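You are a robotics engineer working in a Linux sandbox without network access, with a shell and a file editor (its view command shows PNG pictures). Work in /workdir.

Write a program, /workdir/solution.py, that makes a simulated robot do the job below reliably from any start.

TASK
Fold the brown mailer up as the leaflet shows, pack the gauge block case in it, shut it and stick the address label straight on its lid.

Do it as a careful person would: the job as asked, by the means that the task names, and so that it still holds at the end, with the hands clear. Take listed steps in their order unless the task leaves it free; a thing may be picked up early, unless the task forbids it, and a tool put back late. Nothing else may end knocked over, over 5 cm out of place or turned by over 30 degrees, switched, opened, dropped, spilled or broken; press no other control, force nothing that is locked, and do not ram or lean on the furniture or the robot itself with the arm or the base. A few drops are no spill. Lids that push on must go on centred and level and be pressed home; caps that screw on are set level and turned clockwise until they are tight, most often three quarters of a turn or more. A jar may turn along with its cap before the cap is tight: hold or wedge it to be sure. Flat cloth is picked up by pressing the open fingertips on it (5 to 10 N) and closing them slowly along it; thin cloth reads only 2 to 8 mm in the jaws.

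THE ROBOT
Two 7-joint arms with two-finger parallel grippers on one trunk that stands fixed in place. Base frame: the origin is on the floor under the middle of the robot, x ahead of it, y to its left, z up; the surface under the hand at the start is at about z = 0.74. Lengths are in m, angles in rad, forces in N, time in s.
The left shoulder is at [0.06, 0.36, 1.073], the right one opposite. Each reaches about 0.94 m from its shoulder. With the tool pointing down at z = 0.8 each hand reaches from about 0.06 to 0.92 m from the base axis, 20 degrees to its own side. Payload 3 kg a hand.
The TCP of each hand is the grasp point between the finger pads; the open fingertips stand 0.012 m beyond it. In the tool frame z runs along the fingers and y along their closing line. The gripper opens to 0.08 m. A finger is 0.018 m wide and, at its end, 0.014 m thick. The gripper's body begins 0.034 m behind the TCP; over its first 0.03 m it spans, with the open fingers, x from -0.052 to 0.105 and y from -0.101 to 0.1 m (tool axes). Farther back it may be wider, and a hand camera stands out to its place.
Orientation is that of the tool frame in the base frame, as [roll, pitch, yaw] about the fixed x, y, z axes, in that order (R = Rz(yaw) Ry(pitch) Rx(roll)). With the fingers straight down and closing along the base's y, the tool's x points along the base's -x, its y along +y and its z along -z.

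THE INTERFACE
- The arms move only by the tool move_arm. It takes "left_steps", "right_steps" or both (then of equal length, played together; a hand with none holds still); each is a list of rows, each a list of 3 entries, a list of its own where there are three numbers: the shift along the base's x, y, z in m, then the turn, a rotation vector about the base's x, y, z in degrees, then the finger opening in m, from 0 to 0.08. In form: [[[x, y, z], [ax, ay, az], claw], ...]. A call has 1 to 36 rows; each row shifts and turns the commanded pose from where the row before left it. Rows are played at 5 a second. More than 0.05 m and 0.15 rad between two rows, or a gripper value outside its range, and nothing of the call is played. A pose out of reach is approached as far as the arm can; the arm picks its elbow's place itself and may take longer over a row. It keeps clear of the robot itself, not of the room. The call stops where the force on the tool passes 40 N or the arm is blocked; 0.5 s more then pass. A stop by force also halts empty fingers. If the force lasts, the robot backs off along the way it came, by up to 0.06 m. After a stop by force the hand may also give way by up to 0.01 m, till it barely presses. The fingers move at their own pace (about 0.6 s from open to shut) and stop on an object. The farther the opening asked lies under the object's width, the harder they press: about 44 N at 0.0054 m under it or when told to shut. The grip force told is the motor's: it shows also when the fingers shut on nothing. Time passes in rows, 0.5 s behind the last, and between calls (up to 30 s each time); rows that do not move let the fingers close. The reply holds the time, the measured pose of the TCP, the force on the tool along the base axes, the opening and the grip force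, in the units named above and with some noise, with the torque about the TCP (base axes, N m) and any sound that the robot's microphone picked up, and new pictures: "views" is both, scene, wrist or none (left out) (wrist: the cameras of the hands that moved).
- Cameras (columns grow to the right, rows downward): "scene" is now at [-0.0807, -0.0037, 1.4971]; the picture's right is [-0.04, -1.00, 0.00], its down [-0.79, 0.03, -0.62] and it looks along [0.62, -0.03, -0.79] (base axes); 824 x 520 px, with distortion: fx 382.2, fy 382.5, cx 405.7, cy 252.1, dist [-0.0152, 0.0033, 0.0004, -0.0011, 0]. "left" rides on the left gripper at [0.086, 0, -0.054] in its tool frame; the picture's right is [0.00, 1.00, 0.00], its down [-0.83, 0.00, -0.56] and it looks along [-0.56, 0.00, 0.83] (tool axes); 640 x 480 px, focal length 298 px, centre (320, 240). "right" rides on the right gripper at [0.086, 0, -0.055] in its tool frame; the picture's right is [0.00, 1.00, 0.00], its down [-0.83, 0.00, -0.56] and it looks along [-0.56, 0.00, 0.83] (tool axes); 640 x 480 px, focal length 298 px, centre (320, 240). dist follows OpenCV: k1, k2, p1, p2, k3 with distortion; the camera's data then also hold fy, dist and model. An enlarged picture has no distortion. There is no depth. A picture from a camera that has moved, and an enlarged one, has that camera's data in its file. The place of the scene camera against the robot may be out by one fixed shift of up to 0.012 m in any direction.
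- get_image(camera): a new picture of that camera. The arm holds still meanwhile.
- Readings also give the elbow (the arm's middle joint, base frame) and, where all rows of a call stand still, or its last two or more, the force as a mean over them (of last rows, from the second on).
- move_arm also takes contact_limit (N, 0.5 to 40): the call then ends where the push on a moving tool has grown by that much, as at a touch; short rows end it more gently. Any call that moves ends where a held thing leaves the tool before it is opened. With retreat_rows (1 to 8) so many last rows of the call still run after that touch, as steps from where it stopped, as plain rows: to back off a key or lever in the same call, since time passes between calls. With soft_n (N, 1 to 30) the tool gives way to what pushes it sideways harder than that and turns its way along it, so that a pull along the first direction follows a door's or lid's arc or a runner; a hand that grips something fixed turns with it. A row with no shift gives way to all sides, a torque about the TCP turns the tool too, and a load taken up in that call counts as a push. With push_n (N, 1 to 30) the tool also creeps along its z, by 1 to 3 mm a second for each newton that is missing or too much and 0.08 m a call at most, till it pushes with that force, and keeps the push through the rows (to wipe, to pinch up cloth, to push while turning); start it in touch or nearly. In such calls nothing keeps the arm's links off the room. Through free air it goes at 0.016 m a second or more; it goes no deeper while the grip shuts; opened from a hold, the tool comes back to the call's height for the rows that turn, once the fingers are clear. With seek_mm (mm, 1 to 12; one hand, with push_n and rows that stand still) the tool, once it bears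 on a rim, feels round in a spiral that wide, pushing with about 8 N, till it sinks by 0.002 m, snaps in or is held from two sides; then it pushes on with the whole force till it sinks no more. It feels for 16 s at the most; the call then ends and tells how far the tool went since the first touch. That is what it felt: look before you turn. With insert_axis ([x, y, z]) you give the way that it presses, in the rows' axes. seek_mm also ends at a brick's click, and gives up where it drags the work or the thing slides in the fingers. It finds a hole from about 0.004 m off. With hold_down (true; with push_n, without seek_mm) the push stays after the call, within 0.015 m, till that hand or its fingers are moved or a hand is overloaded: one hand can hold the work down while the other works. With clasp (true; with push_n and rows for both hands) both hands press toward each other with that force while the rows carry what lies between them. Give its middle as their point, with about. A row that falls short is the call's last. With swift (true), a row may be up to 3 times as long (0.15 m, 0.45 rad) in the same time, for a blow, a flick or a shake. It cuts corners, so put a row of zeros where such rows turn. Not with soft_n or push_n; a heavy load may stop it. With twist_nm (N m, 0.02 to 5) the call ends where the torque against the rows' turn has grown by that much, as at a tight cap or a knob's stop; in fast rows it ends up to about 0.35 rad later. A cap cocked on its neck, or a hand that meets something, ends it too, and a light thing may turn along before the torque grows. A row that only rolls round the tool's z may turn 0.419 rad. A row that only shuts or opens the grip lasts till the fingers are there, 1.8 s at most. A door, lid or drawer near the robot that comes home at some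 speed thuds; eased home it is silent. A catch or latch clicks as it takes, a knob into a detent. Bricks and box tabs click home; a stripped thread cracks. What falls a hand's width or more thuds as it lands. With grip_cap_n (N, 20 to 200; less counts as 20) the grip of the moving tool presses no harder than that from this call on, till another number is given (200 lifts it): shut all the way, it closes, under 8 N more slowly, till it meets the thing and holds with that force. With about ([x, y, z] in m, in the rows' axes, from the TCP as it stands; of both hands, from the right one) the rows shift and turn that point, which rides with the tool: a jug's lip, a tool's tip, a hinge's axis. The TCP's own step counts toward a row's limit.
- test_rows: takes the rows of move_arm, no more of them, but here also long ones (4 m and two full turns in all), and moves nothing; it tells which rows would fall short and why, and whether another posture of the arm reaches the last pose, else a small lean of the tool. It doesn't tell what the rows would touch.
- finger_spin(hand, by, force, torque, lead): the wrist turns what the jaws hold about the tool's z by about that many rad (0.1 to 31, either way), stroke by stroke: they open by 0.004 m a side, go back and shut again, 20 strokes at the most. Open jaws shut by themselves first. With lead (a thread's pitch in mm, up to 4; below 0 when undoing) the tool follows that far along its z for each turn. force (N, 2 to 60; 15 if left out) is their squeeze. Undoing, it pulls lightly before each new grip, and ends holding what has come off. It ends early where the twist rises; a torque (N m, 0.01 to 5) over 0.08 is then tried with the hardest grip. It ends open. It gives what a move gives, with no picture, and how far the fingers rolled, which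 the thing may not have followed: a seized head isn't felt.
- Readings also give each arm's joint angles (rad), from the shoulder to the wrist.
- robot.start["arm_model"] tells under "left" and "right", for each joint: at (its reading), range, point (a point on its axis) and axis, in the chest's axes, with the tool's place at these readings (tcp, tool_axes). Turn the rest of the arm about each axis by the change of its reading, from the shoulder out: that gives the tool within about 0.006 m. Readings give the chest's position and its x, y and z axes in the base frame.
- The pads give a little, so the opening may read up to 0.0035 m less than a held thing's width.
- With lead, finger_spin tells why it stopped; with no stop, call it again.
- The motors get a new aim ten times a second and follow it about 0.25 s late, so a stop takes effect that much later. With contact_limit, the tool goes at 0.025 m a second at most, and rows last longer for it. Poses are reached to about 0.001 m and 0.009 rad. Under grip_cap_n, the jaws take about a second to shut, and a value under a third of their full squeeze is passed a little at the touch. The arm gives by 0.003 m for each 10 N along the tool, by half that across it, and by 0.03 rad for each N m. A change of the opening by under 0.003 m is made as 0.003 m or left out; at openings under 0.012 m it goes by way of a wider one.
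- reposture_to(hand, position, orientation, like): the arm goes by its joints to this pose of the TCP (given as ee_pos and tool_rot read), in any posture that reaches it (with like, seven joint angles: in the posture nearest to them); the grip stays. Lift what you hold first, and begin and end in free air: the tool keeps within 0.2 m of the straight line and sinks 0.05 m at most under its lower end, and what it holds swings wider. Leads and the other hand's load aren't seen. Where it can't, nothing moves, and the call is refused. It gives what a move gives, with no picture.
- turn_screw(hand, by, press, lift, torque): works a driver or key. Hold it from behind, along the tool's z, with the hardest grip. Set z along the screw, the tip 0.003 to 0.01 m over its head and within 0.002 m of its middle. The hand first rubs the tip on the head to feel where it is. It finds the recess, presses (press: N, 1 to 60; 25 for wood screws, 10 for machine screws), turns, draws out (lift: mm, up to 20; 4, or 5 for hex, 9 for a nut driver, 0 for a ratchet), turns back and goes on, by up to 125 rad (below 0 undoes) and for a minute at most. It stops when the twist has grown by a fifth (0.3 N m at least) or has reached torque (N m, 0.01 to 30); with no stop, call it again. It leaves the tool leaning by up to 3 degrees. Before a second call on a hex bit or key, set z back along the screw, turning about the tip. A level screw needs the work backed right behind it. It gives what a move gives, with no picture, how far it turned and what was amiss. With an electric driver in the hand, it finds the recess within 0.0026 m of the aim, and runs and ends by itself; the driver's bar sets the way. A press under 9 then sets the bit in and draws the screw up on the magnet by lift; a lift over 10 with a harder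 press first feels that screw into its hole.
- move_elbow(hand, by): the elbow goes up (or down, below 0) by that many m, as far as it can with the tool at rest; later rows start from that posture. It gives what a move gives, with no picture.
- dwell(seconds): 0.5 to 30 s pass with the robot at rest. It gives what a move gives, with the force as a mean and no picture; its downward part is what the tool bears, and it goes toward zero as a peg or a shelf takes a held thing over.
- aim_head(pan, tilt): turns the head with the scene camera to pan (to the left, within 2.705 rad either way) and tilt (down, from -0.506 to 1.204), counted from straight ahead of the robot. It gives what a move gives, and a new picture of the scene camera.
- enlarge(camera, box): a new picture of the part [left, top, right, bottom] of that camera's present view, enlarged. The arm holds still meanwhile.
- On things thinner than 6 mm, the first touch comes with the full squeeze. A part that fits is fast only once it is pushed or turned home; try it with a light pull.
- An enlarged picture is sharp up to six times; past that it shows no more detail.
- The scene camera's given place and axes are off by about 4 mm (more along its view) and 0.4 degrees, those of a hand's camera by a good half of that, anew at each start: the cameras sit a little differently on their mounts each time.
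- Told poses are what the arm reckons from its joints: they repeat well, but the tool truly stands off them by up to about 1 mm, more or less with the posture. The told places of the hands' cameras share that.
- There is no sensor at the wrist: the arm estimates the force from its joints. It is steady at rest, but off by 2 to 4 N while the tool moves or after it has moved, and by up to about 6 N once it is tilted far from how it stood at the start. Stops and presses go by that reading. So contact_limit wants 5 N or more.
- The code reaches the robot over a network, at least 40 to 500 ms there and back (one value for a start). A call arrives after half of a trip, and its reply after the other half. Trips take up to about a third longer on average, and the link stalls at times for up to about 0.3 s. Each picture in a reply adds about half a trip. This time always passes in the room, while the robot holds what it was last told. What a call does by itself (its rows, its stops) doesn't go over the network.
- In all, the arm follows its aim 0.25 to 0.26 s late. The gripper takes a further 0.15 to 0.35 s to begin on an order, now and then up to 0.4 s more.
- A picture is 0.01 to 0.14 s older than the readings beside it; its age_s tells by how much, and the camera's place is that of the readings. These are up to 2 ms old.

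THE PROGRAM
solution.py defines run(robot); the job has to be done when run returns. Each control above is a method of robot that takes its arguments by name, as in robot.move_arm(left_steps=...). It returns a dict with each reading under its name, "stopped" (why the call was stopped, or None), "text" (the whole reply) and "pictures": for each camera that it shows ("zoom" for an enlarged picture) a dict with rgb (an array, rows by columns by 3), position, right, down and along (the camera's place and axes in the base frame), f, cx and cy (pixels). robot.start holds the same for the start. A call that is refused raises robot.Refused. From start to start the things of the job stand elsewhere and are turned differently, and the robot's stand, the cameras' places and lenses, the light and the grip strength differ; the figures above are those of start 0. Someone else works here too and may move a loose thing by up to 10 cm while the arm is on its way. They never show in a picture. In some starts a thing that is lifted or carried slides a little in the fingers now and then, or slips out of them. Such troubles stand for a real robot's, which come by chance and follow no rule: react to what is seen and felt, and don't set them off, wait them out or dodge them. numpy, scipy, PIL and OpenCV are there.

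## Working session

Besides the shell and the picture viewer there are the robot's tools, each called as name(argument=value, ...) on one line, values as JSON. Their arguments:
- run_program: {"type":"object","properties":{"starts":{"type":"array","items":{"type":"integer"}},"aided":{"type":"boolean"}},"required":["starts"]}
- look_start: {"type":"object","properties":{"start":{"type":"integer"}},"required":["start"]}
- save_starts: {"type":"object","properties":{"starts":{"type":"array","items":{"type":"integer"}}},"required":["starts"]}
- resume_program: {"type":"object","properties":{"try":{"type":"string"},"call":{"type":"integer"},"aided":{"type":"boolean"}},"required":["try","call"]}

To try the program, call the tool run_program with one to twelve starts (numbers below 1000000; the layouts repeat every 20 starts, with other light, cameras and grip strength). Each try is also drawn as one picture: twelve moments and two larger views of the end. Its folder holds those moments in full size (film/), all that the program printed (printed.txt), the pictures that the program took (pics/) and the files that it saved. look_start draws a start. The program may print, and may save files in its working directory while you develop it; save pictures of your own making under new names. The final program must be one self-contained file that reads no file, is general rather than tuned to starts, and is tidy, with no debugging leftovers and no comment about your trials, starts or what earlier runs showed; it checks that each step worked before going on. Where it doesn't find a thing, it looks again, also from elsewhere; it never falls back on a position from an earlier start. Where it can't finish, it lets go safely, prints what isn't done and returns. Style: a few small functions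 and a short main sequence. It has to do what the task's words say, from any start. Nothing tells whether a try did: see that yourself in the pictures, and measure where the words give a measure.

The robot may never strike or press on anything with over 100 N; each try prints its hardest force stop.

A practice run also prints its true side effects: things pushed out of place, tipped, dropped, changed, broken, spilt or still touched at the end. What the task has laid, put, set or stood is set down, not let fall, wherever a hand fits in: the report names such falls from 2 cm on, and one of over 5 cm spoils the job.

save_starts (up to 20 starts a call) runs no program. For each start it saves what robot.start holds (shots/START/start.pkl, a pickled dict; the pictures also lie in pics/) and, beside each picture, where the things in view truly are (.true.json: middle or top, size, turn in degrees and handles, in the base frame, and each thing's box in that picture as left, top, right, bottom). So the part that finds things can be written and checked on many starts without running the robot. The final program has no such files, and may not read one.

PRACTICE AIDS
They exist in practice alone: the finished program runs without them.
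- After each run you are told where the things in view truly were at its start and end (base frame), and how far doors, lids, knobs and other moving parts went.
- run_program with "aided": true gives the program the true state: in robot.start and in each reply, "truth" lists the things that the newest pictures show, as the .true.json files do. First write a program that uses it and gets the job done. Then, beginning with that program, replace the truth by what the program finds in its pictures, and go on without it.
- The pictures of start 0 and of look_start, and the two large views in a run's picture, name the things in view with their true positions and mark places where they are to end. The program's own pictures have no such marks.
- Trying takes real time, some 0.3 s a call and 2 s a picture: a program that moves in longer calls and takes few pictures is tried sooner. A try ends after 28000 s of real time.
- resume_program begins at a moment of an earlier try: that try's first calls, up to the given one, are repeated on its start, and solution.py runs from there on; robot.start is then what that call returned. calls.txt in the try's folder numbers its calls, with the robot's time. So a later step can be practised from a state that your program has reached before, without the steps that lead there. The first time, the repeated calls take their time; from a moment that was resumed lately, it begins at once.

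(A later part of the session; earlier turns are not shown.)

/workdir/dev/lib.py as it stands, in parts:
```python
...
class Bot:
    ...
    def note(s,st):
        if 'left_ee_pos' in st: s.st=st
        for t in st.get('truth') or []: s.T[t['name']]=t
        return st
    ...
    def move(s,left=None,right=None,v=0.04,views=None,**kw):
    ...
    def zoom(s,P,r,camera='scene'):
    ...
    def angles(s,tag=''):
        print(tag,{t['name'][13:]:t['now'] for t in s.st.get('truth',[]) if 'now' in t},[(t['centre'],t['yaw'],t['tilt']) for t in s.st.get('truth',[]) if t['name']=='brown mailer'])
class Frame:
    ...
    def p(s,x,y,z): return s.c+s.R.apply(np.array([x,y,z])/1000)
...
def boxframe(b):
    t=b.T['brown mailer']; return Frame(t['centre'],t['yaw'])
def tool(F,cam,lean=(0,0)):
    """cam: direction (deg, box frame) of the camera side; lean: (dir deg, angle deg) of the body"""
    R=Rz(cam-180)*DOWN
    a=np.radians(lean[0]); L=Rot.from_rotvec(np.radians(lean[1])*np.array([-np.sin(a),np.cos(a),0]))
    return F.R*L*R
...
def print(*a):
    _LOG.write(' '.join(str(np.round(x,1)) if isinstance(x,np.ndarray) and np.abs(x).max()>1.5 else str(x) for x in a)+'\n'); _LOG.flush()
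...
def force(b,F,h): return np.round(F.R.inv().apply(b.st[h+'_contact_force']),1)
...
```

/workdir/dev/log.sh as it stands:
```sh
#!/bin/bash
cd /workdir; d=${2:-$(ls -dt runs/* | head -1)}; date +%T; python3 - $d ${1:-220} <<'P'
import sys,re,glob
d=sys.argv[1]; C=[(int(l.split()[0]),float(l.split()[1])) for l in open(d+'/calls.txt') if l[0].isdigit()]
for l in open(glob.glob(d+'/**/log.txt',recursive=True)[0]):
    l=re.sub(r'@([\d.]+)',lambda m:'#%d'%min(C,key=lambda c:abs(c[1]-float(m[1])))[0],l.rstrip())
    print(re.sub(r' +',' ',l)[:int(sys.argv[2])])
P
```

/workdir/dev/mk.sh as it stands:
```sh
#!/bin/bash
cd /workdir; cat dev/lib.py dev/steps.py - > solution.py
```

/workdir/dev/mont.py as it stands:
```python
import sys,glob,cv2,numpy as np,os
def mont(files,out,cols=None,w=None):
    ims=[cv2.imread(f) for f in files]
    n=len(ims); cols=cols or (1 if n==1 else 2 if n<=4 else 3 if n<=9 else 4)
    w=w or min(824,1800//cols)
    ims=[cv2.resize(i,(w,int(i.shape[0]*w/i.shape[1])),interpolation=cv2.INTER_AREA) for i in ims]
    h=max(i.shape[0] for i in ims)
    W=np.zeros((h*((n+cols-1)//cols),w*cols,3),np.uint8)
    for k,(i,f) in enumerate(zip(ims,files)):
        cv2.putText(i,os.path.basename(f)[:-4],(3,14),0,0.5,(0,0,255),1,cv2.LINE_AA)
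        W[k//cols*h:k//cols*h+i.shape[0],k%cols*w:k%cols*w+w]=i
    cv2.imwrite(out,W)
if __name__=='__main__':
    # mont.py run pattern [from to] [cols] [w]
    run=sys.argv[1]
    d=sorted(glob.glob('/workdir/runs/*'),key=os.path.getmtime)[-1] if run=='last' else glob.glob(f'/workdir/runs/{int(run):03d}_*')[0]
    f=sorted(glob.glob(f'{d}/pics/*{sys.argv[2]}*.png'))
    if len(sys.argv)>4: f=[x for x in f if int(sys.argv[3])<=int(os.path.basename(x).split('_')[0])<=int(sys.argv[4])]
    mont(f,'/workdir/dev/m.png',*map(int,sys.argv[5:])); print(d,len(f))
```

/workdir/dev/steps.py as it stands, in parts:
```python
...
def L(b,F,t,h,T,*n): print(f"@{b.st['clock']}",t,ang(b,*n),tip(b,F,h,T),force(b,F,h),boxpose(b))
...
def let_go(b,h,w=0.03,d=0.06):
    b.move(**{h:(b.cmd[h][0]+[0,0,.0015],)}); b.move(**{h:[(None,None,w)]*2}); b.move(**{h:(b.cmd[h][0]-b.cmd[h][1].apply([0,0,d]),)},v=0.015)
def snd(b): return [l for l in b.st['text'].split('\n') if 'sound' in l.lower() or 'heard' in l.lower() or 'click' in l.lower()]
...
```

```bash
cd /workdir; ls -dt runs/* | head -5; dev/log.sh 220 runs/044_start0; dev/log.sh 220 runs/045_start0; ls runs/045_start0/pics runs/044_start0/pics | head -40; sed -n '/^def run/,$p' solution.py
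```

```text
runs/045_start0
runs/044_start0
runs/043_start0
runs/042_start0
runs/041_start0
15:12:45
 BW=81 FW=88 LFE=90 LIW=132 LLW=0 LOW=90 LWT=19 L=1 RBE=90 RFE=89 RIW=1 ROW=0 TF=1 ([0.372, -0.06, 0.741], -90.0, 0)
#144 0 LOW=90.5 LWT=18.7 LIW=132.4 LFE=90.1 LBE=None BW=81.0 [-77.7 -23. 24.8] [1. 0.3 4.9] ([0.372, -0.06, 0.741], -90.0, 0)
0.0236 0.8 [] [-0. -0.7 7.4]
#147 24 LOW=90.6 LWT=39.9 LIW=126.9 LFE=90.7 LBE=None BW=81.5 [-84.2 -23.4 14.6] [2.4 0.1 5. ] ([0.372, -0.06, 0.741], -90.0, 0)
0.024 1.8 [] [-1.6 0.4 5.9]
None
#148 13 LOW=90.5 LWT=49.3 LIW=123.3 LFE=90.1 LBE=None BW=81.7 [-84.8 -24. 13.1] [1.5 0.4 3.7] ([0.372, -0.058, 0.741], -89.0, 0)
0.0136 2.3 [] [-5.9 1.5 6.7]
None
STOPPED stopped in row 4 (left hand): the held thing left the tool; the commanded pose is now the
#150 22 LOW=90.5 LWT=51.4 LIW=122.1 LFE=90.0 LBE=None BW=81.7 [-84.7 -23.6 10. ] [-0.4 0.5 1.8] ([0.372, -0.058, 0.742], -90.0, 0)
0.0132 1.7 [] [-1.9 1.2 -0.2]
#151 20 LOW=90.5 LWT=52.1 LIW=121.6 LFE=90.0 LBE=None BW=81.7 [-84.6 -23.7 9.7] [-1.8 1.6 6.4] ([0.372, -0.058, 0.741], -90.0, 0)
0.0132 1.8 [] [-1.5 1.1 0.1]
#152 18 LOW=90.5 LWT=52.9 LIW=120.7 LFE=90.0 LBE=None BW=81.7 [-84.5 -23.6 9.5] [-3.4 -0.9 12.2] ([0.372, -0.058, 0.741], -90.0, 0)
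0.0132 2.3 [] [-0.9 1.3 -0.5]
#153 16 LOW=90.4 LWT=54.6 LIW=119.2 LFE=89.9 LBE=None BW=81.7 [-84.3 -23.6 9.7] [-3.6 1.2 14.7] ([0.372, -0.058, 0.741], -90.0, 0)
0.0136 2.3 [] [-0.7 1.4 -0.5]
#154 14 LOW=89.9 LWT=62.4 LIW=111.6 LFE=89.9 LBE=None BW=81.7 [-84.3 -23.5 8.7] [-5.1 -1.3 19.6] ([0.372, -0.058, 0.742], -90.0, 0)
0.0136 4.4 [] [-0.3 1.5 -0.5]
#156 shut LOW=90.2 LWT=67.4 LIW=112.6 LFE=89.7 LBE=None BW=81.9 [-85.2 -23.4 8.3] [-7.4 0.1 18.8] ([0.372, -0.059, 0.742], -90.0, 0)
0.0088 43.6 [] [2.2 1.1 0.3]
clock: 340.2
left_ee_pos: [0.3485, 0.0252, 0.7603]
left_tool_rot: [3.138, 0.007, -3.14]
left_contact_force: [0.1, 7.4, 18.8]
left_mean force: [-0.32, 7.16, 19.3]
left_moment: [-0.01, -0.16, 0.05]
left_gripper_width: 0.0088
left_finger_force: 43.6
left_joint angles: [-0.599, 1.337, 1.244, 2.41, -1.662, 1.185, 1.794]
left_elbow: [0.363, 0.472, 1.1199]
right_ee_pos: [0.3184, -0.1109, 0.7716]
right_tool_rot: [-3.107, 0.484, -1.553]
right_contact_force: [1.1, -2.2, 0.3]
right_mean force: [1.2, -1.64, 0.24]
right_moment: [-0.11, 0.2, 0.03]
right_gripper_width: 0.0024
right_finger_force: 44.0
right_joint angles: [1.838, 0.48, -0.962, 2.731, 2.054, 0.702, -2.578]
right_elbow: [0.076, -0.1609, 1.3309]
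left joints allow a turn about the tool's z of: [5.411, -0.349]
chest position: [-0.0001, 0.0, 1.073]
chest axes: [[1.0, 0.0, 0.0002], [0.0, 1.0, 0.0], [-0.0002, 0.0, 1.0]]
head pan, tilt: [-0.044, 0.906]
#158 dw LOW=90.3 LWT=67.4 LIW=112.6 LFE=89.7 LBE=None BW=81.9 [-85.1 -23.4 8.3] [-7. 0. 18.8] ([0.372, -0.06, 0.742], -90.0, 0)
0.0088 44.2 [] [2.3 1.2 0.1]
#161 done LOW=52.2 LWT=37.9 LIW=75.3 LFE=89.4 LBE=None BW=81.8 [-84.5 -24.4 63.6] [-1. 0.6 0.2] ([0.372, -0.058, 0.742], -90.0, 0)
0.03 0.1 [] [-1.3 1.1 0.1]
 BW=82 FW=88 LFE=89 LIW=75 LLW=0 LOW=52 LWT=38 L=1 RBE=90 RFE=89 RIW=1 ROW=0 TF=1 ([0.372, -0.058, 0.742], -90.0, 0)
15:12:45
 BW=82 FW=88 LFE=90 LIW=119 LLW=0 LOW=90 LWT=55 L=1 RBE=90 RFE=89 RIW=1 ROW=0 TF=1 ([0.372, -0.058, 0.741], -90.0, 0)
#156 14 LOW=89.3 LWT=71.4 LIW=103.2 LFE=89.4 LBE=None BW=81.8 [-82.3 -24. 7.9] [-2.4 -1.3 33.4] ([0.372, -0.058, 0.742], -90.0, 0)
0.014 5.8 [] [-1. 2.1 -0.3]
#157 12 LOW=89.3 LWT=71.4 LIW=103.1 LFE=89.4 LBE=None BW=81.8 [-82.3 -23.8 7.9] [-2.7 -1.8 37.3] ([0.372, -0.058, 0.742], -90.0, 0)
0.014 6.1 [] [-0.6 2.1 0. ]
STOPPED stopped in row 1 (left hand): the held thing left the tool; the commanded pose is now the
#159 10 LOW=89.7 LWT=64.8 LIW=110.3 LFE=89.5 LBE=None BW=81.8 [-82.4 -23.7 8.9] [-2.4 -0.5 1.6] ([0.372, -0.059, 0.742], -90.0, 0)
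0.0132 1.0 [] [-1.8 2.1 -0.8]
#160 8 LOW=89.4 LWT=71.0 LIW=104.0 LFE=89.4 LBE=None BW=81.9 [-82. -23.3 7.8] [-7. -1.7 33.5] ([0.372, -0.059, 0.741], -90.0, 0)
0.0136 3.5 [] [-1.9 3. -0.8]
#162 shut LOW=89.5 LWT=70.9 LIW=106.0 LFE=89.4 LBE=None BW=81.9 [-83.1 -23.5 7.9] [-7.3 -1.3 32.5] ([0.372, -0.059, 0.742], -90.0, 0)
0.0112 44.3 [] [-1.8 2.4 0.6]
clock: 350.3
left_ee_pos: [0.3484, 0.0249, 0.7599]
left_tool_rot: [3.128, 0.009, 3.142]
left_contact_force: [-1.3, 7.3, 32.5]
left_mean force: [-1.62, 6.48, 32.5]
left_moment: [0.37, -0.06, -0.19]
left_gripper_width: 0.0112
left_finger_force: 44.3
left_joint angles: [-0.585, 1.323, 1.241, 2.405, -1.649, 1.182, 1.796]
left_elbow: [0.364, 0.468, 1.1251]
right_ee_pos: [0.3181, -0.1103, 0.7717]
right_tool_rot: [-3.105, 0.482, -1.552]
right_contact_force: [2.4, 1.8, 0.6]
right_mean force: [2.48, 1.77, -0.24]
right_moment: [-0.31, 0.21, 0.07]
right_gripper_width: 0.0024
right_finger_force: 44.1
right_joint angles: [1.84, 0.48, -0.96, 2.73, 2.054, 0.698, -2.574]
right_elbow: [0.0749, -0.1608, 1.3311]
left joints allow a turn about the tool's z of: [5.411, -0.349]
chest position: [-0.0003, 0.0001, 1.073]
chest axes: [[1.0, 0.0, 0.0004], [0.0, 1.0, -0.0001], [-0.0004, 0.0001, 1.0]]
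head pan, tilt: [-0.044, 0.906]
#164 dw LOW=89.9 LWT=73.1 LIW=107.2 LFE=89.5 LBE=None BW=82.2 [-84.2 -23.3 7.9] [-2.1 0.3 1.7] ([0.372, -0.059, 0.742], -90.0, 0)
0.0088 43.7 [] [-0.8 1.7 2.7]
#167 done LOW=52.2 LWT=41.0 LIW=75.3 LFE=89.4 LBE=None BW=82.3 [-84.5 -23.4 68.9] [-1.4 0.6 -0.6] ([0.372, -0.059, 0.742], -90.0, 0)
0.03 0.2 [] [-1.2 1.8 -0.7]
 BW=82 FW=88 LFE=89 LIW=75 LLW=0 LOW=52 LWT=41 L=1 RBE=90 RFE=89 RIW=1 ROW=0 TF=1 ([0.372, -0.059, 0.742], -90.0, 0)
runs/044_start0/pics:
186_scene.json
186_scene.png
187_zoom.json
187_zoom.png
196_zoom.json
196_zoom.png
198_zoom.json
198_zoom.png
204_zoom.json
204_zoom.png
205_zoom.json
205_zoom.png

runs/045_start0/pics:
196_scene.json
196_scene.png
197_zoom.json
197_zoom.png
203_zoom.json
203_zoom.png
205_zoom.json
205_zoom.png
211_zoom.json
211_zoom.png
212_zoom.json
212_zoom.png
def run(robot):
    b=Bot(robot); z=lambda:(b.zoom(np.array([.38,-.0,.76]),0.1),b.angles())
    z(); F=boxframe(b); b.w['right']=0; h='left'; sx=-1; Y=-24; R=tool(F,270); n='L'
    def lg(t): L(b,F,t,h,(0,0,12),n+'OW',n+'WT',n+'IW',n+'FE',n+'BE','BW'); print(b.st[h+'_gripper_width'],b.st[h+'_finger_force'],snd(b),force(b,F,'right'))
    b.w[h]=0.013
    for zz in (14,12,10,8):
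        st=b.move(left=[(F.p(sx*84.2,Y,zz),R)],v=0.001); lg(zz)
    b.zoom(F.p(-85,-10,40),0.05,'left')
    b.move(left=[(None,None,0.0)]*4); lg('shut');b.zoom(F.p(-85,-10,40),0.05,'left'); print(b.st['text'])
    b.note(b.r.dwell(seconds=3)); lg('dw'); let_go(b,h); b.zoom(F.p(sx*80,0,25),0.08,'left'); lg('done'); z()
```

View /workdir/start0/pics/000_scene.png

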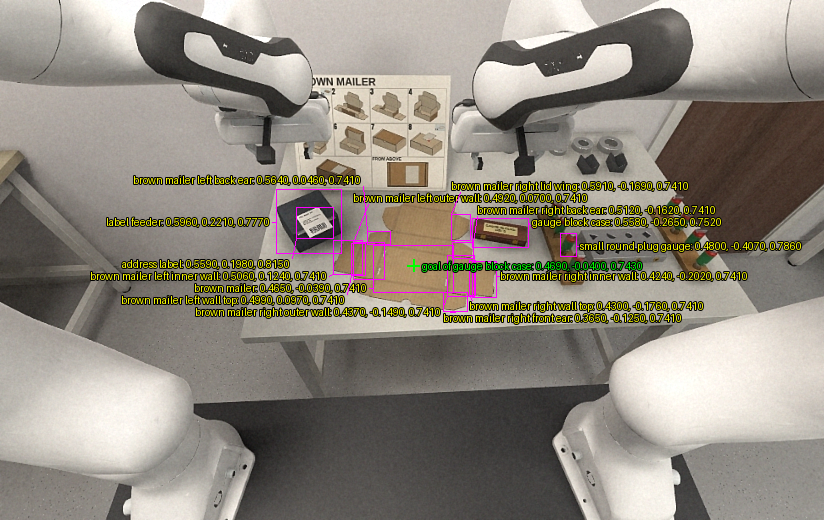

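```bash
cd /workdir; dev/mk.sh <<'E'
def run(robot):
    b=Bot(robot); b.strict=False; z=lambda:(b.zoom(np.array([.38,-.0,.76]),0.1),b.angles())
    z(); F=boxframe(b); b.w['right']=0; h='left'; sx=-1; Y=-24; R=tool(F,270); n='L'
    def lg(t): L(b,F,t,h,(0,0,12),n+'OW',n+'WT',n+'IW',n+'FE',n+'BE','BW'); print(b.st[h+'_gripper_width'],b.st[h+'_finger_force'],snd(b),force(b,F,'right'))
    b.w[h]=0.013
    b.move(left=[(F.p(sx*84.8,Y,24),R)],v=0.002); lg('up')
    b.move(left=[(None,None,0.0085)]*4); lg('narrow')
    for zz in (20,17,14,12,10,8,6):
        st=b.move(left=[(F.p(sx*84.8,Y,zz),R)],v=0.001); lg(zz)
        if st['stopped']: print(st['text'][:300])
    b.zoom(F.p(-85,-10,40),0.05,'left')
    let_go(b,h); b.zoom(F.p(sx*80,0,25),0.08,'left'); lg('done'); z()
E
```

```text
(no output)
```

resume_program(try="044_start0", call=153, aided=true)

```text
start 0: the program ran to its end; ended at 365 s after 20 calls; force stops 2, the hardest at 41 N; side effects: mailer front is still touched; picture: runs/046_start0/film.png
truly, at the start (base frame, m): brown mailer middle [0.465, -0.039, 0.741], turned -104.0 degrees; gauge block case middle [0.558, -0.265, 0.752], turned -106.0 degrees; brown mailer inside top [0.469, -0.04, 0.743], turned -104.0 degrees; address label middle [0.559, 0.198, 0.815], turned -59.0 degrees; label feeder middle [0.596, 0.221, 0.777], turned -59.0 degrees; brown mailer left inner wall middle [0.506, 0.124, 0.741], turned to 0.0 degrees (shut 90.0, open 0.0); brown mailer right wall top middle [0.43, -0.176, 0.741], turned to 0.0 degrees (shut 90.0, open 0.0); brown mailer right inner wall middle [0.424, -0.202, 0.741], turned to 0.0 degrees (shut 90.0, open 0.0); brown mailer right back ear middle [0.512, -0.162, 0.741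], turned to 0.0 degrees (shut 90.0, open 0.0); brown mailer left wall top middle [0.499, 0.097, 0.741], turned to 0.0 degrees (shut 90.0, open 0.0); brown mailer right outer wall middle [0.437, -0.149, 0.741], turned to -0.0 degrees (shut 90.0, open 0.0); brown mailer left outer wall middle [0.492, 0.07, 0.741], turned to -0.0 degrees (shut 90.0, open 0.0); small round plug gauge middle [0.48, -0.407, 0.786], turned -90.0 degrees; brown mailer right lid wing middle [0.591, -0.169, 0.741], turned to 0.0 degrees (shut 90.0, open 0.0); brown mailer left back ear middle [0.564, 0.046, 0.741], turned to 0.0 degrees (shut 90.0, open 0.0); brown mailer right front ear middle [0.365, -0.125, 0.741], turned to -0.0 degrees (shut 90.0, open 0.0)
truly, at the end (base frame, m): brown mailer middle [0.372, -0.058, 0.742], turned -90.0 degrees; brown mailer inside top [0.376, -0.058, 0.743], turned -90.0 degrees; address label middle [0.506, 0.189, 0.741], turned -58.0 degrees; brown mailer left inner wall middle [0.372, 0.038, 0.795], turned to 75.3 degrees (shut 90.0, open 0.0); brown mailer right front ear middle [0.342, -0.144, 0.766], turned to 88.9 degrees (shut 90.0, open 0.0); brown mailer front wall middle [0.319, -0.059, 0.766], turned to 88.0 degrees (shut 90.0, open 0.0); brown mailer left wall top middle [0.371, 0.06, 0.784], turned to 34.2 degrees (shut 90.0, open 0.0); brown mailer left front ear middle [0.341, 0.027, 0.766], turned to 89.5 degrees (shut 90.0, open 0.0); brown mailer left outer wall middle [0.371, 0.045, 0.761], turned to 52.2 degrees (shut 90.0, open 0.0); brown mailer right outer wall middle [0.372, -0.171, 0.742], turned to 0.3 degrees (shut 90.0, open 0.0); brown mailer left lid wing middle [0.438, 0.036, 0.842], turned to 0.1 degrees (shut 90.0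, open 0.0); brown mailer right back ear middle [0.406, -0.143, 0.768], turned to 89.8 degrees (shut 90.0, open 0.0); brown mailer back wall middle [0.428, -0.058, 0.766], turned to 81.6 degrees (shut 90.0, open 0.0); brown mailer lid middle [0.439, -0.058, 0.84], turned to 0.7 degrees (shut 90.0, open 0.0); brown mailer right inner wall middle [0.373, -0.227, 0.742], turned to 0.6 degrees (shut 90.0, open 0.0); brown mailer tuck flap middle [0.448, -0.058, 0.912], turned to 0.9 degrees (shut 90.0, open 0.0)
truly, parts that move: brown mailer left inner wall turns from 90 (shut) to 0 (open) degrees: 0 at the start, 0 to 120.3 on the way, 75.3 at the end; brown mailer right wall top turns from 90 (shut) to 0 (open) degrees: 0 at the start, 0 to 0 on the way, 0 at the end; brown mailer right inner wall turns from 90 (shut) to 0 (open) degrees: 0 at the start, 0 to 0.6 on the way, 0.6 at the end; brown mailer right back ear turns from 90 (shut) to 0 (open) degrees: 0 at the start, 0 to 89.9 on the way, 89.8 at the end; brown mailer left wall top turns from 90 (shut) to 0 (open) degrees: 0 at the start, 0 to 60.3 on the way, 34.2 at the end; brown mailer right outer wall turns from 90 (shut) to 0 (open) degrees: -0 at the start, -0 to 0.3 on the way, 0.3 at the end; brown mailer left outer wall turns from 90 (shut) to 0 (open) degrees: -0 at the start, -0 to 90.5 on the way, 52.2 at the end; brown mailer right lid wing turns from 90 (shut) to 0 (open) degrees: 0 at the start, 0 to 0 on the way, 0 at the end
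```

```bash
cd /workdir; dev/log.sh
```

```text
15:15:44
 BW=82 FW=88 LFE=90 LIW=119 LLW=0 LOW=90 LWT=55 L=1 RBE=90 RFE=89 RIW=1 ROW=0 TF=1 ([0.372, -0.058, 0.741], -90.0, 0)
STOPPED stopped in row 2 (left hand): the held thing left the tool; the commanded pose is now the
#157 up LOW=90.4 LWT=53.9 LIW=120.3 LFE=89.8 LBE=None BW=81.7 [-83.4 -24.5 9.9] [-0.5 -0.1 2.7] ([0.372, -0.057, 0.741], -90.0, 0)
0.0128 1.1 [] [-1.1 1.4 -0.1]
#158 narrow LOW=90.5 LWT=59.5 LIW=120.0 LFE=89.9 LBE=None BW=81.8 [-84.5 -24.2 9.7] [-5.7 -0.5 2.7] ([0.372, -0.058, 0.742], -90.0, 0)
0.0088 36.0 [] [ 1.6 1. -0.4]
#159 20 LOW=90.5 LWT=59.6 LIW=119.8 LFE=89.9 LBE=None BW=81.8 [-84.8 -24.1 9.6] [-2.5 0.2 7.2] ([0.372, -0.058, 0.742], -90.0, 0)
0.0088 44.5 [] [ 0.7 1.2 -0.2]
#160 17 LOW=90.5 LWT=59.7 LIW=119.8 LFE=89.9 LBE=None BW=81.8 [-84.8 -24.1 9.6] [-6.4 -0.7 15.8] ([0.372, -0.058, 0.742], -90.0, 0)
0.0088 44.0 [] [ 0.7 1.6 -0.5]
#161 14 LOW=90.5 LWT=59.7 LIW=119.8 LFE=89.9 LBE=None BW=81.8 [-84.7 -24.1 9.6] [-8.6 -0.8 24.4] ([0.372, -0.058, 0.742], -90.0, 0)
0.0088 44.1 [] [ 0.9 1.5 -0.5]
#162 12 LOW=90.5 LWT=59.8 LIW=119.7 LFE=89.9 LBE=None BW=81.8 [-84.7 -24.1 9.6] [-6.8 -0.8 29. ] ([0.372, -0.058, 0.742], -90.0, 0)
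0.0088 44.1 [] [ 0.7 2. -0.5]
#163 10 LOW=90.5 LWT=59.9 LIW=119.6 LFE=89.9 LBE=None BW=81.8 [-84.7 -24.1 9.5] [-8.1 -1. 34.4] ([0.372, -0.058, 0.742], -90.0, 0)
0.0088 43.9 [] [ 0.9 1.7 -0.5]
STOPPED stopped in row 2 (left hand): the force on the tool passed its limit at 40 N (the readings
#165 8 LOW=90.5 LWT=60.2 LIW=119.3 LFE=89.9 LBE=None BW=81.8 [-84.6 -24.2 9.6] [-1.8 -0.3 1.3] ([0.372, -0.058, 0.742], -90.0, 0)
0.0088 43.7 [] [-1.1 1.1 -0.9]
clock: 352.2
left_ee_pos: [0.3477, 0.0267, 0.7616]
left_tool_rot: [-3.14, -0.005, -3.138]
left_contact_force: [0.0, 2.3, 3.0]
left_moment: [-0.33, 0.19, -0.01]
left_gripper_width: 0.0088
left_finger_force: 43.6
left_joint angles: [-0.604, 1.326, 1.243, 2.414, -1.646, 1.169, 1.787]
left_elbow: [0.362
STOPPED stopped in row 15 (left hand): the force on the tool passed its limit at 41 N (the reading
#167 6 LOW=90.5 LWT=60.3 LIW=119.2 LFE=89.9 LBE=None BW=81.8 [-84.5 -24.1 9.5] [-2.8 0.1 2.5] ([0.372, -0.058, 0.742], -90.0, 0)
0.0088 44.2 [] [ 0.1 0.6 -1.2]
clock: 357.9
left_ee_pos: [0.3479, 0.0265, 0.7615]
left_tool_rot: [-3.138, -0.003, -3.14]
left_contact_force: [-0.4, 2.0, 4.5]
left_moment: [-0.28, 0.07, -0.05]
left_gripper_width: 0.0088
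left_finger_force: 44.0
left_joint angles: [-0.6, 1.318, 1.239, 2.416, -1.644, 1.159, 1.787]
left_elbow: [0.3621
#171 done LOW=52.2 LWT=34.2 LIW=75.3 LFE=89.5 LBE=None BW=81.6 [-84.6 -23.8 70.9] [-0.5 -1.3 0.8] ([0.372, -0.058, 0.742], -90.0, 0)
0.0296 0.0 [] [-0.1 0.4 -1. ]
 BW=82 FW=88 LFE=90 LIW=75 LLW=0 LOW=52 LWT=34 L=1 RBE=90 RFE=89 RIW=1 ROW=0 TF=1 ([0.372, -0.058, 0.742], -90.0, 0)
```

```bash
cd /workdir; dev/mk.sh <<'E'
def run(robot):
    b=Bot(robot); b.strict=False; z=lambda:(b.zoom(np.array([.38,-.0,.76]),0.1),b.angles())
    z(); F=boxframe(b); b.w['right']=0; h='left'; sx=-1; Y=-24; R=tool(F,270); n='L'
    def lg(t): L(b,F,t,h,(0,0,12),n+'OW',n+'WT',n+'IW',n+'FE',n+'BE','BW'); print(b.st[h+'_gripper_width'],b.st[h+'_finger_force'],snd(b),force(b,F,'right'))
    b.w[h]=0.024
    b.move(left=[(F.p(sx*84,Y,25),R)],v=0.003); lg('down')
    for w in (16,12):
        b.move(left=[(None,None,w/1000)]*4); lg(w)
    b.move(left=[(F.p(sx*87,Y,23),R)],v=0.001); lg('out')
    for zz in (20,17,14,12,10,8):
        st=b.move(left=[(F.p(sx*87,Y,zz),R)],v=0.001); lg(zz)
        if st['stopped']: print(st['text'][:100])
    b.zoom(F.p(-85,-10,40),0.05,'left')
    let_go(b,h); b.zoom(F.p(sx*80,0,25),0.08,'left'); lg('done'); z()
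E
```

```text
(no output)
```

resume_program(try="042_start0", call=144, aided=true)

```text
start 0: the program ran to its end; ended at 348 s after 19 calls; force stops 0; side effects: mailer front is still touched; mailer left inner is still touched; picture: runs/047_start0/film.png
truly, at the start (base frame, m): brown mailer middle [0.465, -0.039, 0.741], turned -104.0 degrees; gauge block case middle [0.558, -0.265, 0.752], turned -106.0 degrees; brown mailer inside top [0.469, -0.04, 0.743], turned -104.0 degrees; address label middle [0.559, 0.198, 0.815], turned -59.0 degrees; label feeder middle [0.596, 0.221, 0.777], turned -59.0 degrees; brown mailer left inner wall middle [0.506, 0.124, 0.741], turned to 0.0 degrees (shut 90.0, open 0.0); brown mailer right wall top middle [0.43, -0.176, 0.741], turned to 0.0 degrees (shut 90.0, open 0.0); brown mailer right inner wall middle [0.424, -0.202, 0.741], turned to 0.0 degrees (shut 90.0, open 0.0); brown mailer right back ear middle [0.512, -0.162, 0.741], turned to 0.0 degrees (shut 90.0, open 0.0); brown mailer left wall top middle [0.499, 0.097, 0.741], turned to 0.0 degrees (shut 90.0, open 0.0); brown mailer right outer wall middle [0.437, -0.149, 0.741], turned to -0.0 degrees (shut 90.0, open 0.0); brown mailer left outer wall middle [0.492, 0.07, 0.741], turned to -0.0 degrees (shut 90.0, open 0.0); small round plug gauge middle [0.48, -0.407, 0.786], turned -90.0 degrees; brown mailer right lid wing middle [0.591, -0.169, 0.741], turned to 0.0 degrees (shut 90.0, open 0.0); brown mailer left back ear middle [0.564, 0.046, 0.741], turned to 0.0 degrees (shut 90.0, open 0.0); brown mailer right front ear middle [0.365, -0.125, 0.741], turned to -0.0 degrees (shut 90.0, open 0.0)
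truly, at the end (base frame, m): brown mailer middle [0.372, -0.059, 0.742], turned -90.0 degrees; brown mailer inside top [0.376, -0.059, 0.743], turned -90.0 degrees; address label middle [0.506, 0.189, 0.741], turned -58.0 degrees; brown mailer left inner wall middle [0.372, 0.033, 0.792], turned to 76.7 degrees (shut 90.0, open 0.0); brown mailer right front ear middle [0.342, -0.144, 0.765], turned to 88.9 degrees (shut 90.0, open 0.0); brown mailer left front ear middle [0.341, 0.026, 0.765], turned to 89.4 degrees (shut 90.0, open 0.0); brown mailer left wall top middle [0.372, 0.057, 0.785], turned to 39.5 degrees (shut 90.0, open 0.0); brown mailer front wall middle [0.319, -0.059, 0.766], turned to 88.1 degrees (shut 90.0, open 0.0); brown mailer left outer wall middle [0.372, 0.044, 0.762], turned to 55.4 degrees (shut 90.0, open 0.0); brown mailer right outer wall middle [0.373, -0.172, 0.742], turned to 0.3 degrees (shut 90.0, open 0.0); brown mailer right back ear middle [0.406, -0.143, 0.768], turned to 89.9 degrees (shut 90.0, open 0.0); brown mailer left lid wing middle [0.438, 0.036, 0.842], turned to 0.1 degrees (shut 90.0, open 0.0); brown mailer back wall middle [0.428, -0.058, 0.766], turned to 82.0 degrees (shut 90.0, open 0.0); brown mailer lid middle [0.438, -0.058, 0.841], turned to 0.7 degrees (shut 90.0, open 0.0); brown mailer right inner wall middle [0.373, -0.227, 0.742], turned to 0.6 degrees (shut 90.0, open 0.0); brown mailer tuck flap middle [0.447, -0.058, 0.912], turned to 0.9 degrees (shut 90.0, open 0.0)
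truly, parts that move: brown mailer left inner wall turns from 90 (shut) to 0 (open) degrees: 0 at the start, 0 to 132.4 on the way, 76.7 at the end; brown mailer right wall top turns from 90 (shut) to 0 (open) degrees: 0 at the start, 0 to 0 on the way, 0 at the end; brown mailer right inner wall turns from 90 (shut) to 0 (open) degrees: 0 at the start, 0 to 0.6 on the way, 0.6 at the end; brown mailer right back ear turns from 90 (shut) to 0 (open) degrees: 0 at the start, 0 to 89.9 on the way, 89.9 at the end; brown mailer left wall top turns from 90 (shut) to 0 (open) degrees: 0 at the start, 0 to 70.8 on the way, 39.5 at the end; brown mailer right outer wall turns from 90 (shut) to 0 (open) degrees: -0 at the start, -0 to 0.3 on the way, 0.3 at the end; brown mailer left outer wall turns from 90 (shut) to 0 (open) degrees: -0 at the start, -0 to 90.6 on the way, 55.4 at the end; brown mailer right lid wing turns from 90 (shut) to 0 (open) degrees: 0 at the start, 0 to 0 on the way, 0 at the end
```

```bash
cd /workdir; dev/log.sh
```

```text
15:18:49
 BW=81 FW=88 LFE=90 LIW=132 LLW=0 LOW=90 LWT=19 L=1 RBE=90 RFE=89 RIW=1 ROW=0 TF=1 ([0.372, -0.06, 0.741], -90.0, 0)
#147 down LOW=90.6 LWT=38.8 LIW=127.6 LFE=90.7 LBE=None BW=81.5 [-83.6 -24.1 13.2] [2.9 1.1 5.3] ([0.372, -0.06, 0.741], -90.0, 0)
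0.024 2.1 [] [-1.5 0.2 6.2]
#148 16 LOW=90.6 LWT=45.5 LIW=124.6 LFE=90.5 LBE=None BW=81.6 [-83.7 -24.1 11.8] [ 1.1 -1. 2.5] ([0.372, -0.058, 0.741], -90.0, 0)
0.016 1.0 [] [-4.8 1. 6.1]
STOPPED stopped in row 4 (left hand): the held thing left the tool; the commanded pose is now the
#150 12 LOW=90.5 LWT=54.0 LIW=121.6 LFE=90.0 LBE=None BW=81.7 [-84.8 -24.2 11.3] [-2.1 0.2 0.9] ([0.372, -0.059, 0.742], -90.0, 0)
0.0116 3.3 [] [-0.1 0.5 -0.4]
#151 out LOW=90.5 LWT=54.9 LIW=121.4 LFE=90.0 LBE=None BW=81.7 [-86.6 -24.5 11.9] [ 3. -0.9 0.9] ([0.372, -0.057, 0.742], -90.0, 0)
0.0112 1.6 [] [-3.3 0.8 -0.2]
#152 20 LOW=90.6 LWT=55.7 LIW=121.4 LFE=90.0 LBE=None BW=81.7 [-86.5 -24.2 9.4] [ 1.4 -0.7 3.7] ([0.372, -0.058, 0.741], -90.0, 0)
0.0112 0.9 [] [-2.9 0.5 -0.5]
#153 17 LOW=90.4 LWT=58.3 LIW=119.0 LFE=89.8 LBE=None BW=81.7 [-86.4 -24. 9.1] [ 0.4 -0.8 11.2] ([0.372, -0.058, 0.741], -90.0, 0)
0.0108 0.1 [] [-3.4 0.9 -0.8]
#154 14 LOW=89.8 LWT=67.8 LIW=110.0 LFE=89.5 LBE=None BW=81.8 [-86.2 -23.9 8.3] [-0.7 -1.8 17.6] ([0.372, -0.058, 0.741], -90.0, 0)
0.0112 2.1 [] [-3.4 1. -0.8]
#155 12 LOW=89.8 LWT=70.4 LIW=107.3 LFE=89.5 LBE=None BW=81.9 [-86. -23.9 8. ] [-1.5 -2.1 22. ] ([0.372, -0.058, 0.741], -89.0, 0)
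0.0112 2.4 [] [-3.3 1.1 -0.8]
#156 10 LOW=89.7 LWT=70.6 LIW=107.1 LFE=89.5 LBE=None BW=82.1 [-86. -23.9 7.9] [-3.1 -2.7 25.8] ([0.372, -0.058, 0.741], -89.0, 0)
0.0112 2.7 [] [-3.4 1.2 -0.8]
#157 8 LOW=89.7 LWT=70.7 LIW=107.0 LFE=89.5 LBE=None BW=82.1 [-85.9 -23.8 7.9] [-5.8 -2.9 32.8] ([0.372, -0.058, 0.741], -90.0, 0)
0.0112 2.5 [] [-3.3 2.7 -1.1]
#161 done LOW=56.0 LWT=39.5 LIW=76.2 LFE=89.4 LBE=None BW=82.0 [-87.9 -24.2 58.1] [-2.6 -0.5 0.1] ([0.372, -0.059, 0.742], -90.0, 0)
0.03 0.1 [] [-1.7 0.3 -2.2]
 BW=82 FW=88 LFE=89 LIW=76 LLW=0 LOW=56 LWT=40 L=1 RBE=90 RFE=89 RIW=1 ROW=0 TF=1 ([0.372, -0.059, 0.742], -90.0, 0)
```

```bash
cd /workdir; dev/mk.sh <<'E'
def run(robot):
    b=Bot(robot); b.strict=False; z=lambda:(b.zoom(np.array([.38,-.0,.76]),0.1),b.angles())
    z(); F=boxframe(b); b.w['right']=0; h='left'; sx=-1; Y=-24; R=tool(F,270); n='L'
    def lg(t): L(b,F,t,h,(0,0,12),n+'OW',n+'WT',n+'IW',n+'FE',n+'BE','BW'); print(b.st[h+'_gripper_width'],b.st[h+'_finger_force'],snd(b),force(b,F,'right'))
    b.w[h]=0.024
    b.move(left=[(F.p(sx*85,Y,25),R)],v=0.003); lg('down')
    for w in (16,10):
        b.move(left=[(None,None,w/1000)]*4); lg(w)
    b.note(b.r.dwell(seconds=1)); lg('dw')
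    for zz in (20,17,14,12,10):
        st=b.move(left=[(F.p(sx*85.5,Y,zz),R)],v=0.001); lg(zz)
        if st['stopped']: print(st['text'][:100])
    b.move(left=[(None,None,0.0)]*4,grip_cap_n=20); lg('cap')
    b.note(b.r.dwell(seconds=2)); lg('dw')
    b.move(left=[(None,None,0.013)]*4); lg('open')
    b.zoom(F.p(-85,-10,40),0.05,'left')
    let_go(b,h); b.zoom(F.p(sx*80,0,25),0.08,'left'); lg('done'); z()
E
```

```text
(no output)
```

resume_program(try="042_start0", call=144, aided=true)

```text
start 0: the program ran to its end; ended at 354 s after 21 calls; force stops 0; side effects: mailer front is still touched; picture: runs/048_start0/film.png
truly, at the start (base frame, m): brown mailer middle [0.465, -0.039, 0.741], turned -104.0 degrees; gauge block case middle [0.558, -0.265, 0.752], turned -106.0 degrees; brown mailer inside top [0.469, -0.04, 0.743], turned -104.0 degrees; address label middle [0.559, 0.198, 0.815], turned -59.0 degrees; label feeder middle [0.596, 0.221, 0.777], turned -59.0 degrees; brown mailer left inner wall middle [0.506, 0.124, 0.741], turned to 0.0 degrees (shut 90.0, open 0.0); brown mailer right wall top middle [0.43, -0.176, 0.741], turned to 0.0 degrees (shut 90.0, open 0.0); brown mailer right inner wall middle [0.424, -0.202, 0.741], turned to 0.0 degrees (shut 90.0, open 0.0); brown mailer right back ear middle [0.512, -0.162, 0.741], turned to 0.0 degrees (shut 90.0, open 0.0); brown mailer left wall top middle [0.499, 0.097, 0.741], turned to 0.0 degrees (shut 90.0, open 0.0); brown mailer right outer wall middle [0.437, -0.149, 0.741], turned to -0.0 degrees (shut 90.0, open 0.0); brown mailer left outer wall middle [0.492, 0.07, 0.741], turned to -0.0 degrees (shut 90.0, open 0.0); small round plug gauge middle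 [0.48, -0.407, 0.786], turned -90.0 degrees; brown mailer right lid wing middle [0.591, -0.169, 0.741], turned to 0.0 degrees (shut 90.0, open 0.0); brown mailer left back ear middle [0.564, 0.046, 0.741], turned to 0.0 degrees (shut 90.0, open 0.0); brown mailer right front ear middle [0.365, -0.125, 0.741], turned to -0.0 degrees (shut 90.0, open 0.0)
truly, at the end (base frame, m): brown mailer middle [0.372, -0.059, 0.742], turned -90.0 degrees; brown mailer inside top [0.376, -0.059, 0.743], turned -90.0 degrees; address label middle [0.506, 0.189, 0.741], turned -58.0 degrees; brown mailer left wall top middle [0.372, 0.026, 0.791], turned to 80.6 degrees (shut 90.0, open 0.0); brown mailer right front ear middle [0.342, -0.144, 0.765], turned to 88.9 degrees (shut 90.0, open 0.0); brown mailer left front ear middle [0.342, 0.026, 0.765], turned to 89.4 degrees (shut 90.0, open 0.0); brown mailer left inner wall middle [0.372, 0.023, 0.768], turned to 98.5 degrees (shut 90.0, open 0.0); brown mailer front wall middle [0.319, -0.059, 0.766], turned to 88.4 degrees (shut 90.0, open 0.0); brown mailer left outer wall middle [0.372, 0.03, 0.766], turned to 89.5 degrees (shut 90.0, open 0.0); brown mailer left lid wing middle [0.428, 0.036, 0.843], turned to 0.1 degrees (shut 90.0, open 0.0); brown mailer right outer wall middle [0.373, -0.172, 0.742], turned to 0.3 degrees (shut 90.0, open 0.0); brown mailer right back ear middle [0.403, -0.144, 0.765], turned to 89.9 degrees (shut 90.0, open 0.0); brown mailer back wall middle [0.426, -0.059, 0.766], turned to 88.0 degrees (shut 90.0, open 0.0); brown mailer lid middle [0.428, -0.059, 0.842], turned to 0.7 degrees (shut 90.0, open 0.0); brown mailer right inner wall middle [0.373, -0.227, 0.742], turned to 0.6 degrees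 (shut 90.0, open 0.0); brown mailer tuck flap middle [0.429, -0.059, 0.913], turned to 0.9 degrees (shut 90.0, open 0.0)
truly, parts that move: brown mailer left inner wall turns from 90 (shut) to 0 (open) degrees: 0 at the start, 0 to 132.4 on the way, 98.5 at the end; brown mailer right wall top turns from 90 (shut) to 0 (open) degrees: 0 at the start, 0 to 0 on the way, 0 at the end; brown mailer right inner wall turns from 90 (shut) to 0 (open) degrees: 0 at the start, 0 to 0.6 on the way, 0.6 at the end; brown mailer right back ear turns from 90 (shut) to 0 (open) degrees: 0 at the start, 0 to 89.9 on the way, 89.9 at the end; brown mailer left wall top turns from 90 (shut) to 0 (open) degrees: 0 at the start, 0 to 81 on the way, 80.6 at the end; brown mailer right outer wall turns from 90 (shut) to 0 (open) degrees: -0 at the start, -0 to 0.3 on the way, 0.3 at the end; brown mailer left outer wall turns from 90 (shut) to 0 (open) degrees: -0 at the start, -0 to 90.6 on the way, 89.5 at the end; brown mailer right lid wing turns from 90 (shut) to 0 (open) degrees: 0 at the start, 0 to 0 on the way, 0 at the end
```

```bash
cd /workdir; dev/log.sh
```

```text
15:22:05
 BW=81 FW=88 LFE=90 LIW=132 LLW=0 LOW=90 LWT=19 L=1 RBE=90 RFE=89 RIW=1 ROW=0 TF=1 ([0.372, -0.06, 0.741], -90.0, 0)
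#147 down LOW=90.6 LWT=40.1 LIW=126.9 LFE=90.7 LBE=None BW=81.5 [-84.4 -23.9 13.3] [2.6 2. 4.4] ([0.372, -0.06, 0.741], -90.0, 0)
0.024 1.9 [] [-1.9 0.1 6.7]
#148 16 LOW=90.6 LWT=47.3 LIW=124.4 LFE=90.3 LBE=None BW=81.6 [-85.1 -24.3 11.7] [1.6 0.2 1.5] ([0.372, -0.058, 0.742], -90.0, 0)
0.016 1.9 [] [-5.2 0.6 6.7]
#149 10 LOW=90.6 LWT=54.7 LIW=122.3 LFE=90.0 LBE=None BW=81.7 [-85.6 -23.8 11.7] [0.8 0.1 1.3] ([0.372, -0.058, 0.742], -90.0, 0)
0.0104 6.5 [] [-5.2 0.8 6.6]
#150 dw LOW=90.5 LWT=57.6 LIW=120.7 LFE=90.0 LBE=None BW=81.7 [-85.7 -23.7 11.6] [-0.2 0.5 0.1] ([0.372, -0.058, 0.742], -90.0, 0)
0.0096 4.1 [] [-4.6 0.9 6.6]
STOPPED stopped in row 1 (left hand): the held thing left the tool; the commanded pose is now the
#152 20 LOW=90.5 LWT=58.8 LIW=119.9 LFE=90.0 LBE=None BW=81.7 [-85.7 -23.7 11.5] [-1.5 1. 0.6] ([0.372, -0.059, 0.742], -90.0, 0)
0.0096 3.2 [] [-0.9 0.5 -0.4]
clock: 332.9
left_ee_pos: [0.3483, 0.0258, 0.7635]
left_tool_rot: [3.14, -0.004, 3.141]
left_contact
#153 17 LOW=90.5 LWT=60.0 LIW=119.0 LFE=90.0 LBE=None BW=81.7 [-85.7 -23.5 9.2] [-4.1 0.5 13.2] ([0.372, -0.059, 0.742], -90.0, 0)
0.0096 2.9 [] [-0.2 0.5 -0.5]
#154 14 LOW=90.1 LWT=66.5 LIW=112.8 LFE=89.6 LBE=None BW=81.7 [-85.7 -23.2 8.3] [-5.2 0.3 18.1] ([0.372, -0.059, 0.742], -90.0, 0)
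0.0096 4.5 [] [ 0.1 0.9 -0.5]
#155 12 LOW=90.1 LWT=68.7 LIW=110.4 LFE=89.6 LBE=None BW=81.8 [-85.5 -23. 8. ] [-6.7 -0.4 23.9] ([0.372, -0.059, 0.742], -90.0, 0)
0.01 5.4 [] [ 0.3 1.1 -0.5]
#156 10 LOW=90.1 LWT=72.2 LIW=106.8 LFE=89.6 LBE=None BW=82.1 [-85.3 -23.1 7.8] [-7.2 1.4 29.2] ([0.372, -0.059, 0.742], -90.0, 0)
0.0104 6.8 [] [ 0.5 1.3 -0.5]
#157 cap LOW=90.0 LWT=76.3 LIW=104.0 LFE=89.5 LBE=None BW=82.7 [-85.6 -23.1 7.5] [-7.2 1.1 26.9] ([0.372, -0.059, 0.742], -90.0, 0)
0.0092 16.5 [] [ 1.2 0.8 -0.6]
#158 dw LOW=90.0 LWT=76.8 LIW=103.6 LFE=89.5 LBE=None BW=82.8 [-85.6 -23.1 7.5] [-6.8 1. 26.9] ([0.372, -0.059, 0.742], -90.0, 0)
0.0092 16.9 [] [ 1.6 0.7 -0.6]
#159 open LOW=89.7 LWT=74.1 LIW=104.7 LFE=89.5 LBE=None BW=82.8 [-86.1 -22.6 7.7] [-2.2 -0.2 2.9] ([0.372, -0.059, 0.741], -90.0, 0)
0.0132 0.1 [] [-0.4 -0.4 -0.8]
#163 done LOW=89.5 LWT=80.6 LIW=98.5 LFE=89.4 LBE=None BW=88.0 [-85.6 -23.2 59.5] [-1.5 -0.1 -0.4] ([0.372, -0.059, 0.742], -90.0, 0)
0.0304 0.1 [] [-0.5 -0.9 2.4]
 BW=88 FW=88 LFE=89 LIW=98 LLW=0 LOW=90 LWT=81 L=1 RBE=90 RFE=89 RIW=1 ROW=0 TF=1 ([0.372, -0.059, 0.742], -90.0, 0)
```

```bash
cd /workdir; tail -22 runs/048_start0/calls.txt | cut -c1-250; ls runs/048_start0; python3 dev/mont.py 48 zoom 0 999 2 800; cat runs/048_start0/printed.txt | tail -5
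```

```text
144 323.3 s move_arm
145 323.6 s get_image
146 324.1 s enlarge
147 326.1 s move_arm
148 328.1 s move_arm
149 329.9 s move_arm
150 331.7 s dwell
151 332.9 s move_arm
152 334.7 s dwell
153 336.9 s move_arm
154 338.3 s move_arm
155 339.5 s move_arm
156 340.7 s move_arm
157 342.7 s move_arm
158 345.5 s dwell
159 347.7 s move_arm
160 348.0 s enlarge
161 349.1 s move_arm
162 351.3 s move_arm
163 352.9 s move_arm
164 353.2 s enlarge
165 353.6 s enlarge
calls.txt
film
film.png
log.txt
pics
printed.txt
solution.py
/workdir/runs/048_start0 4
```

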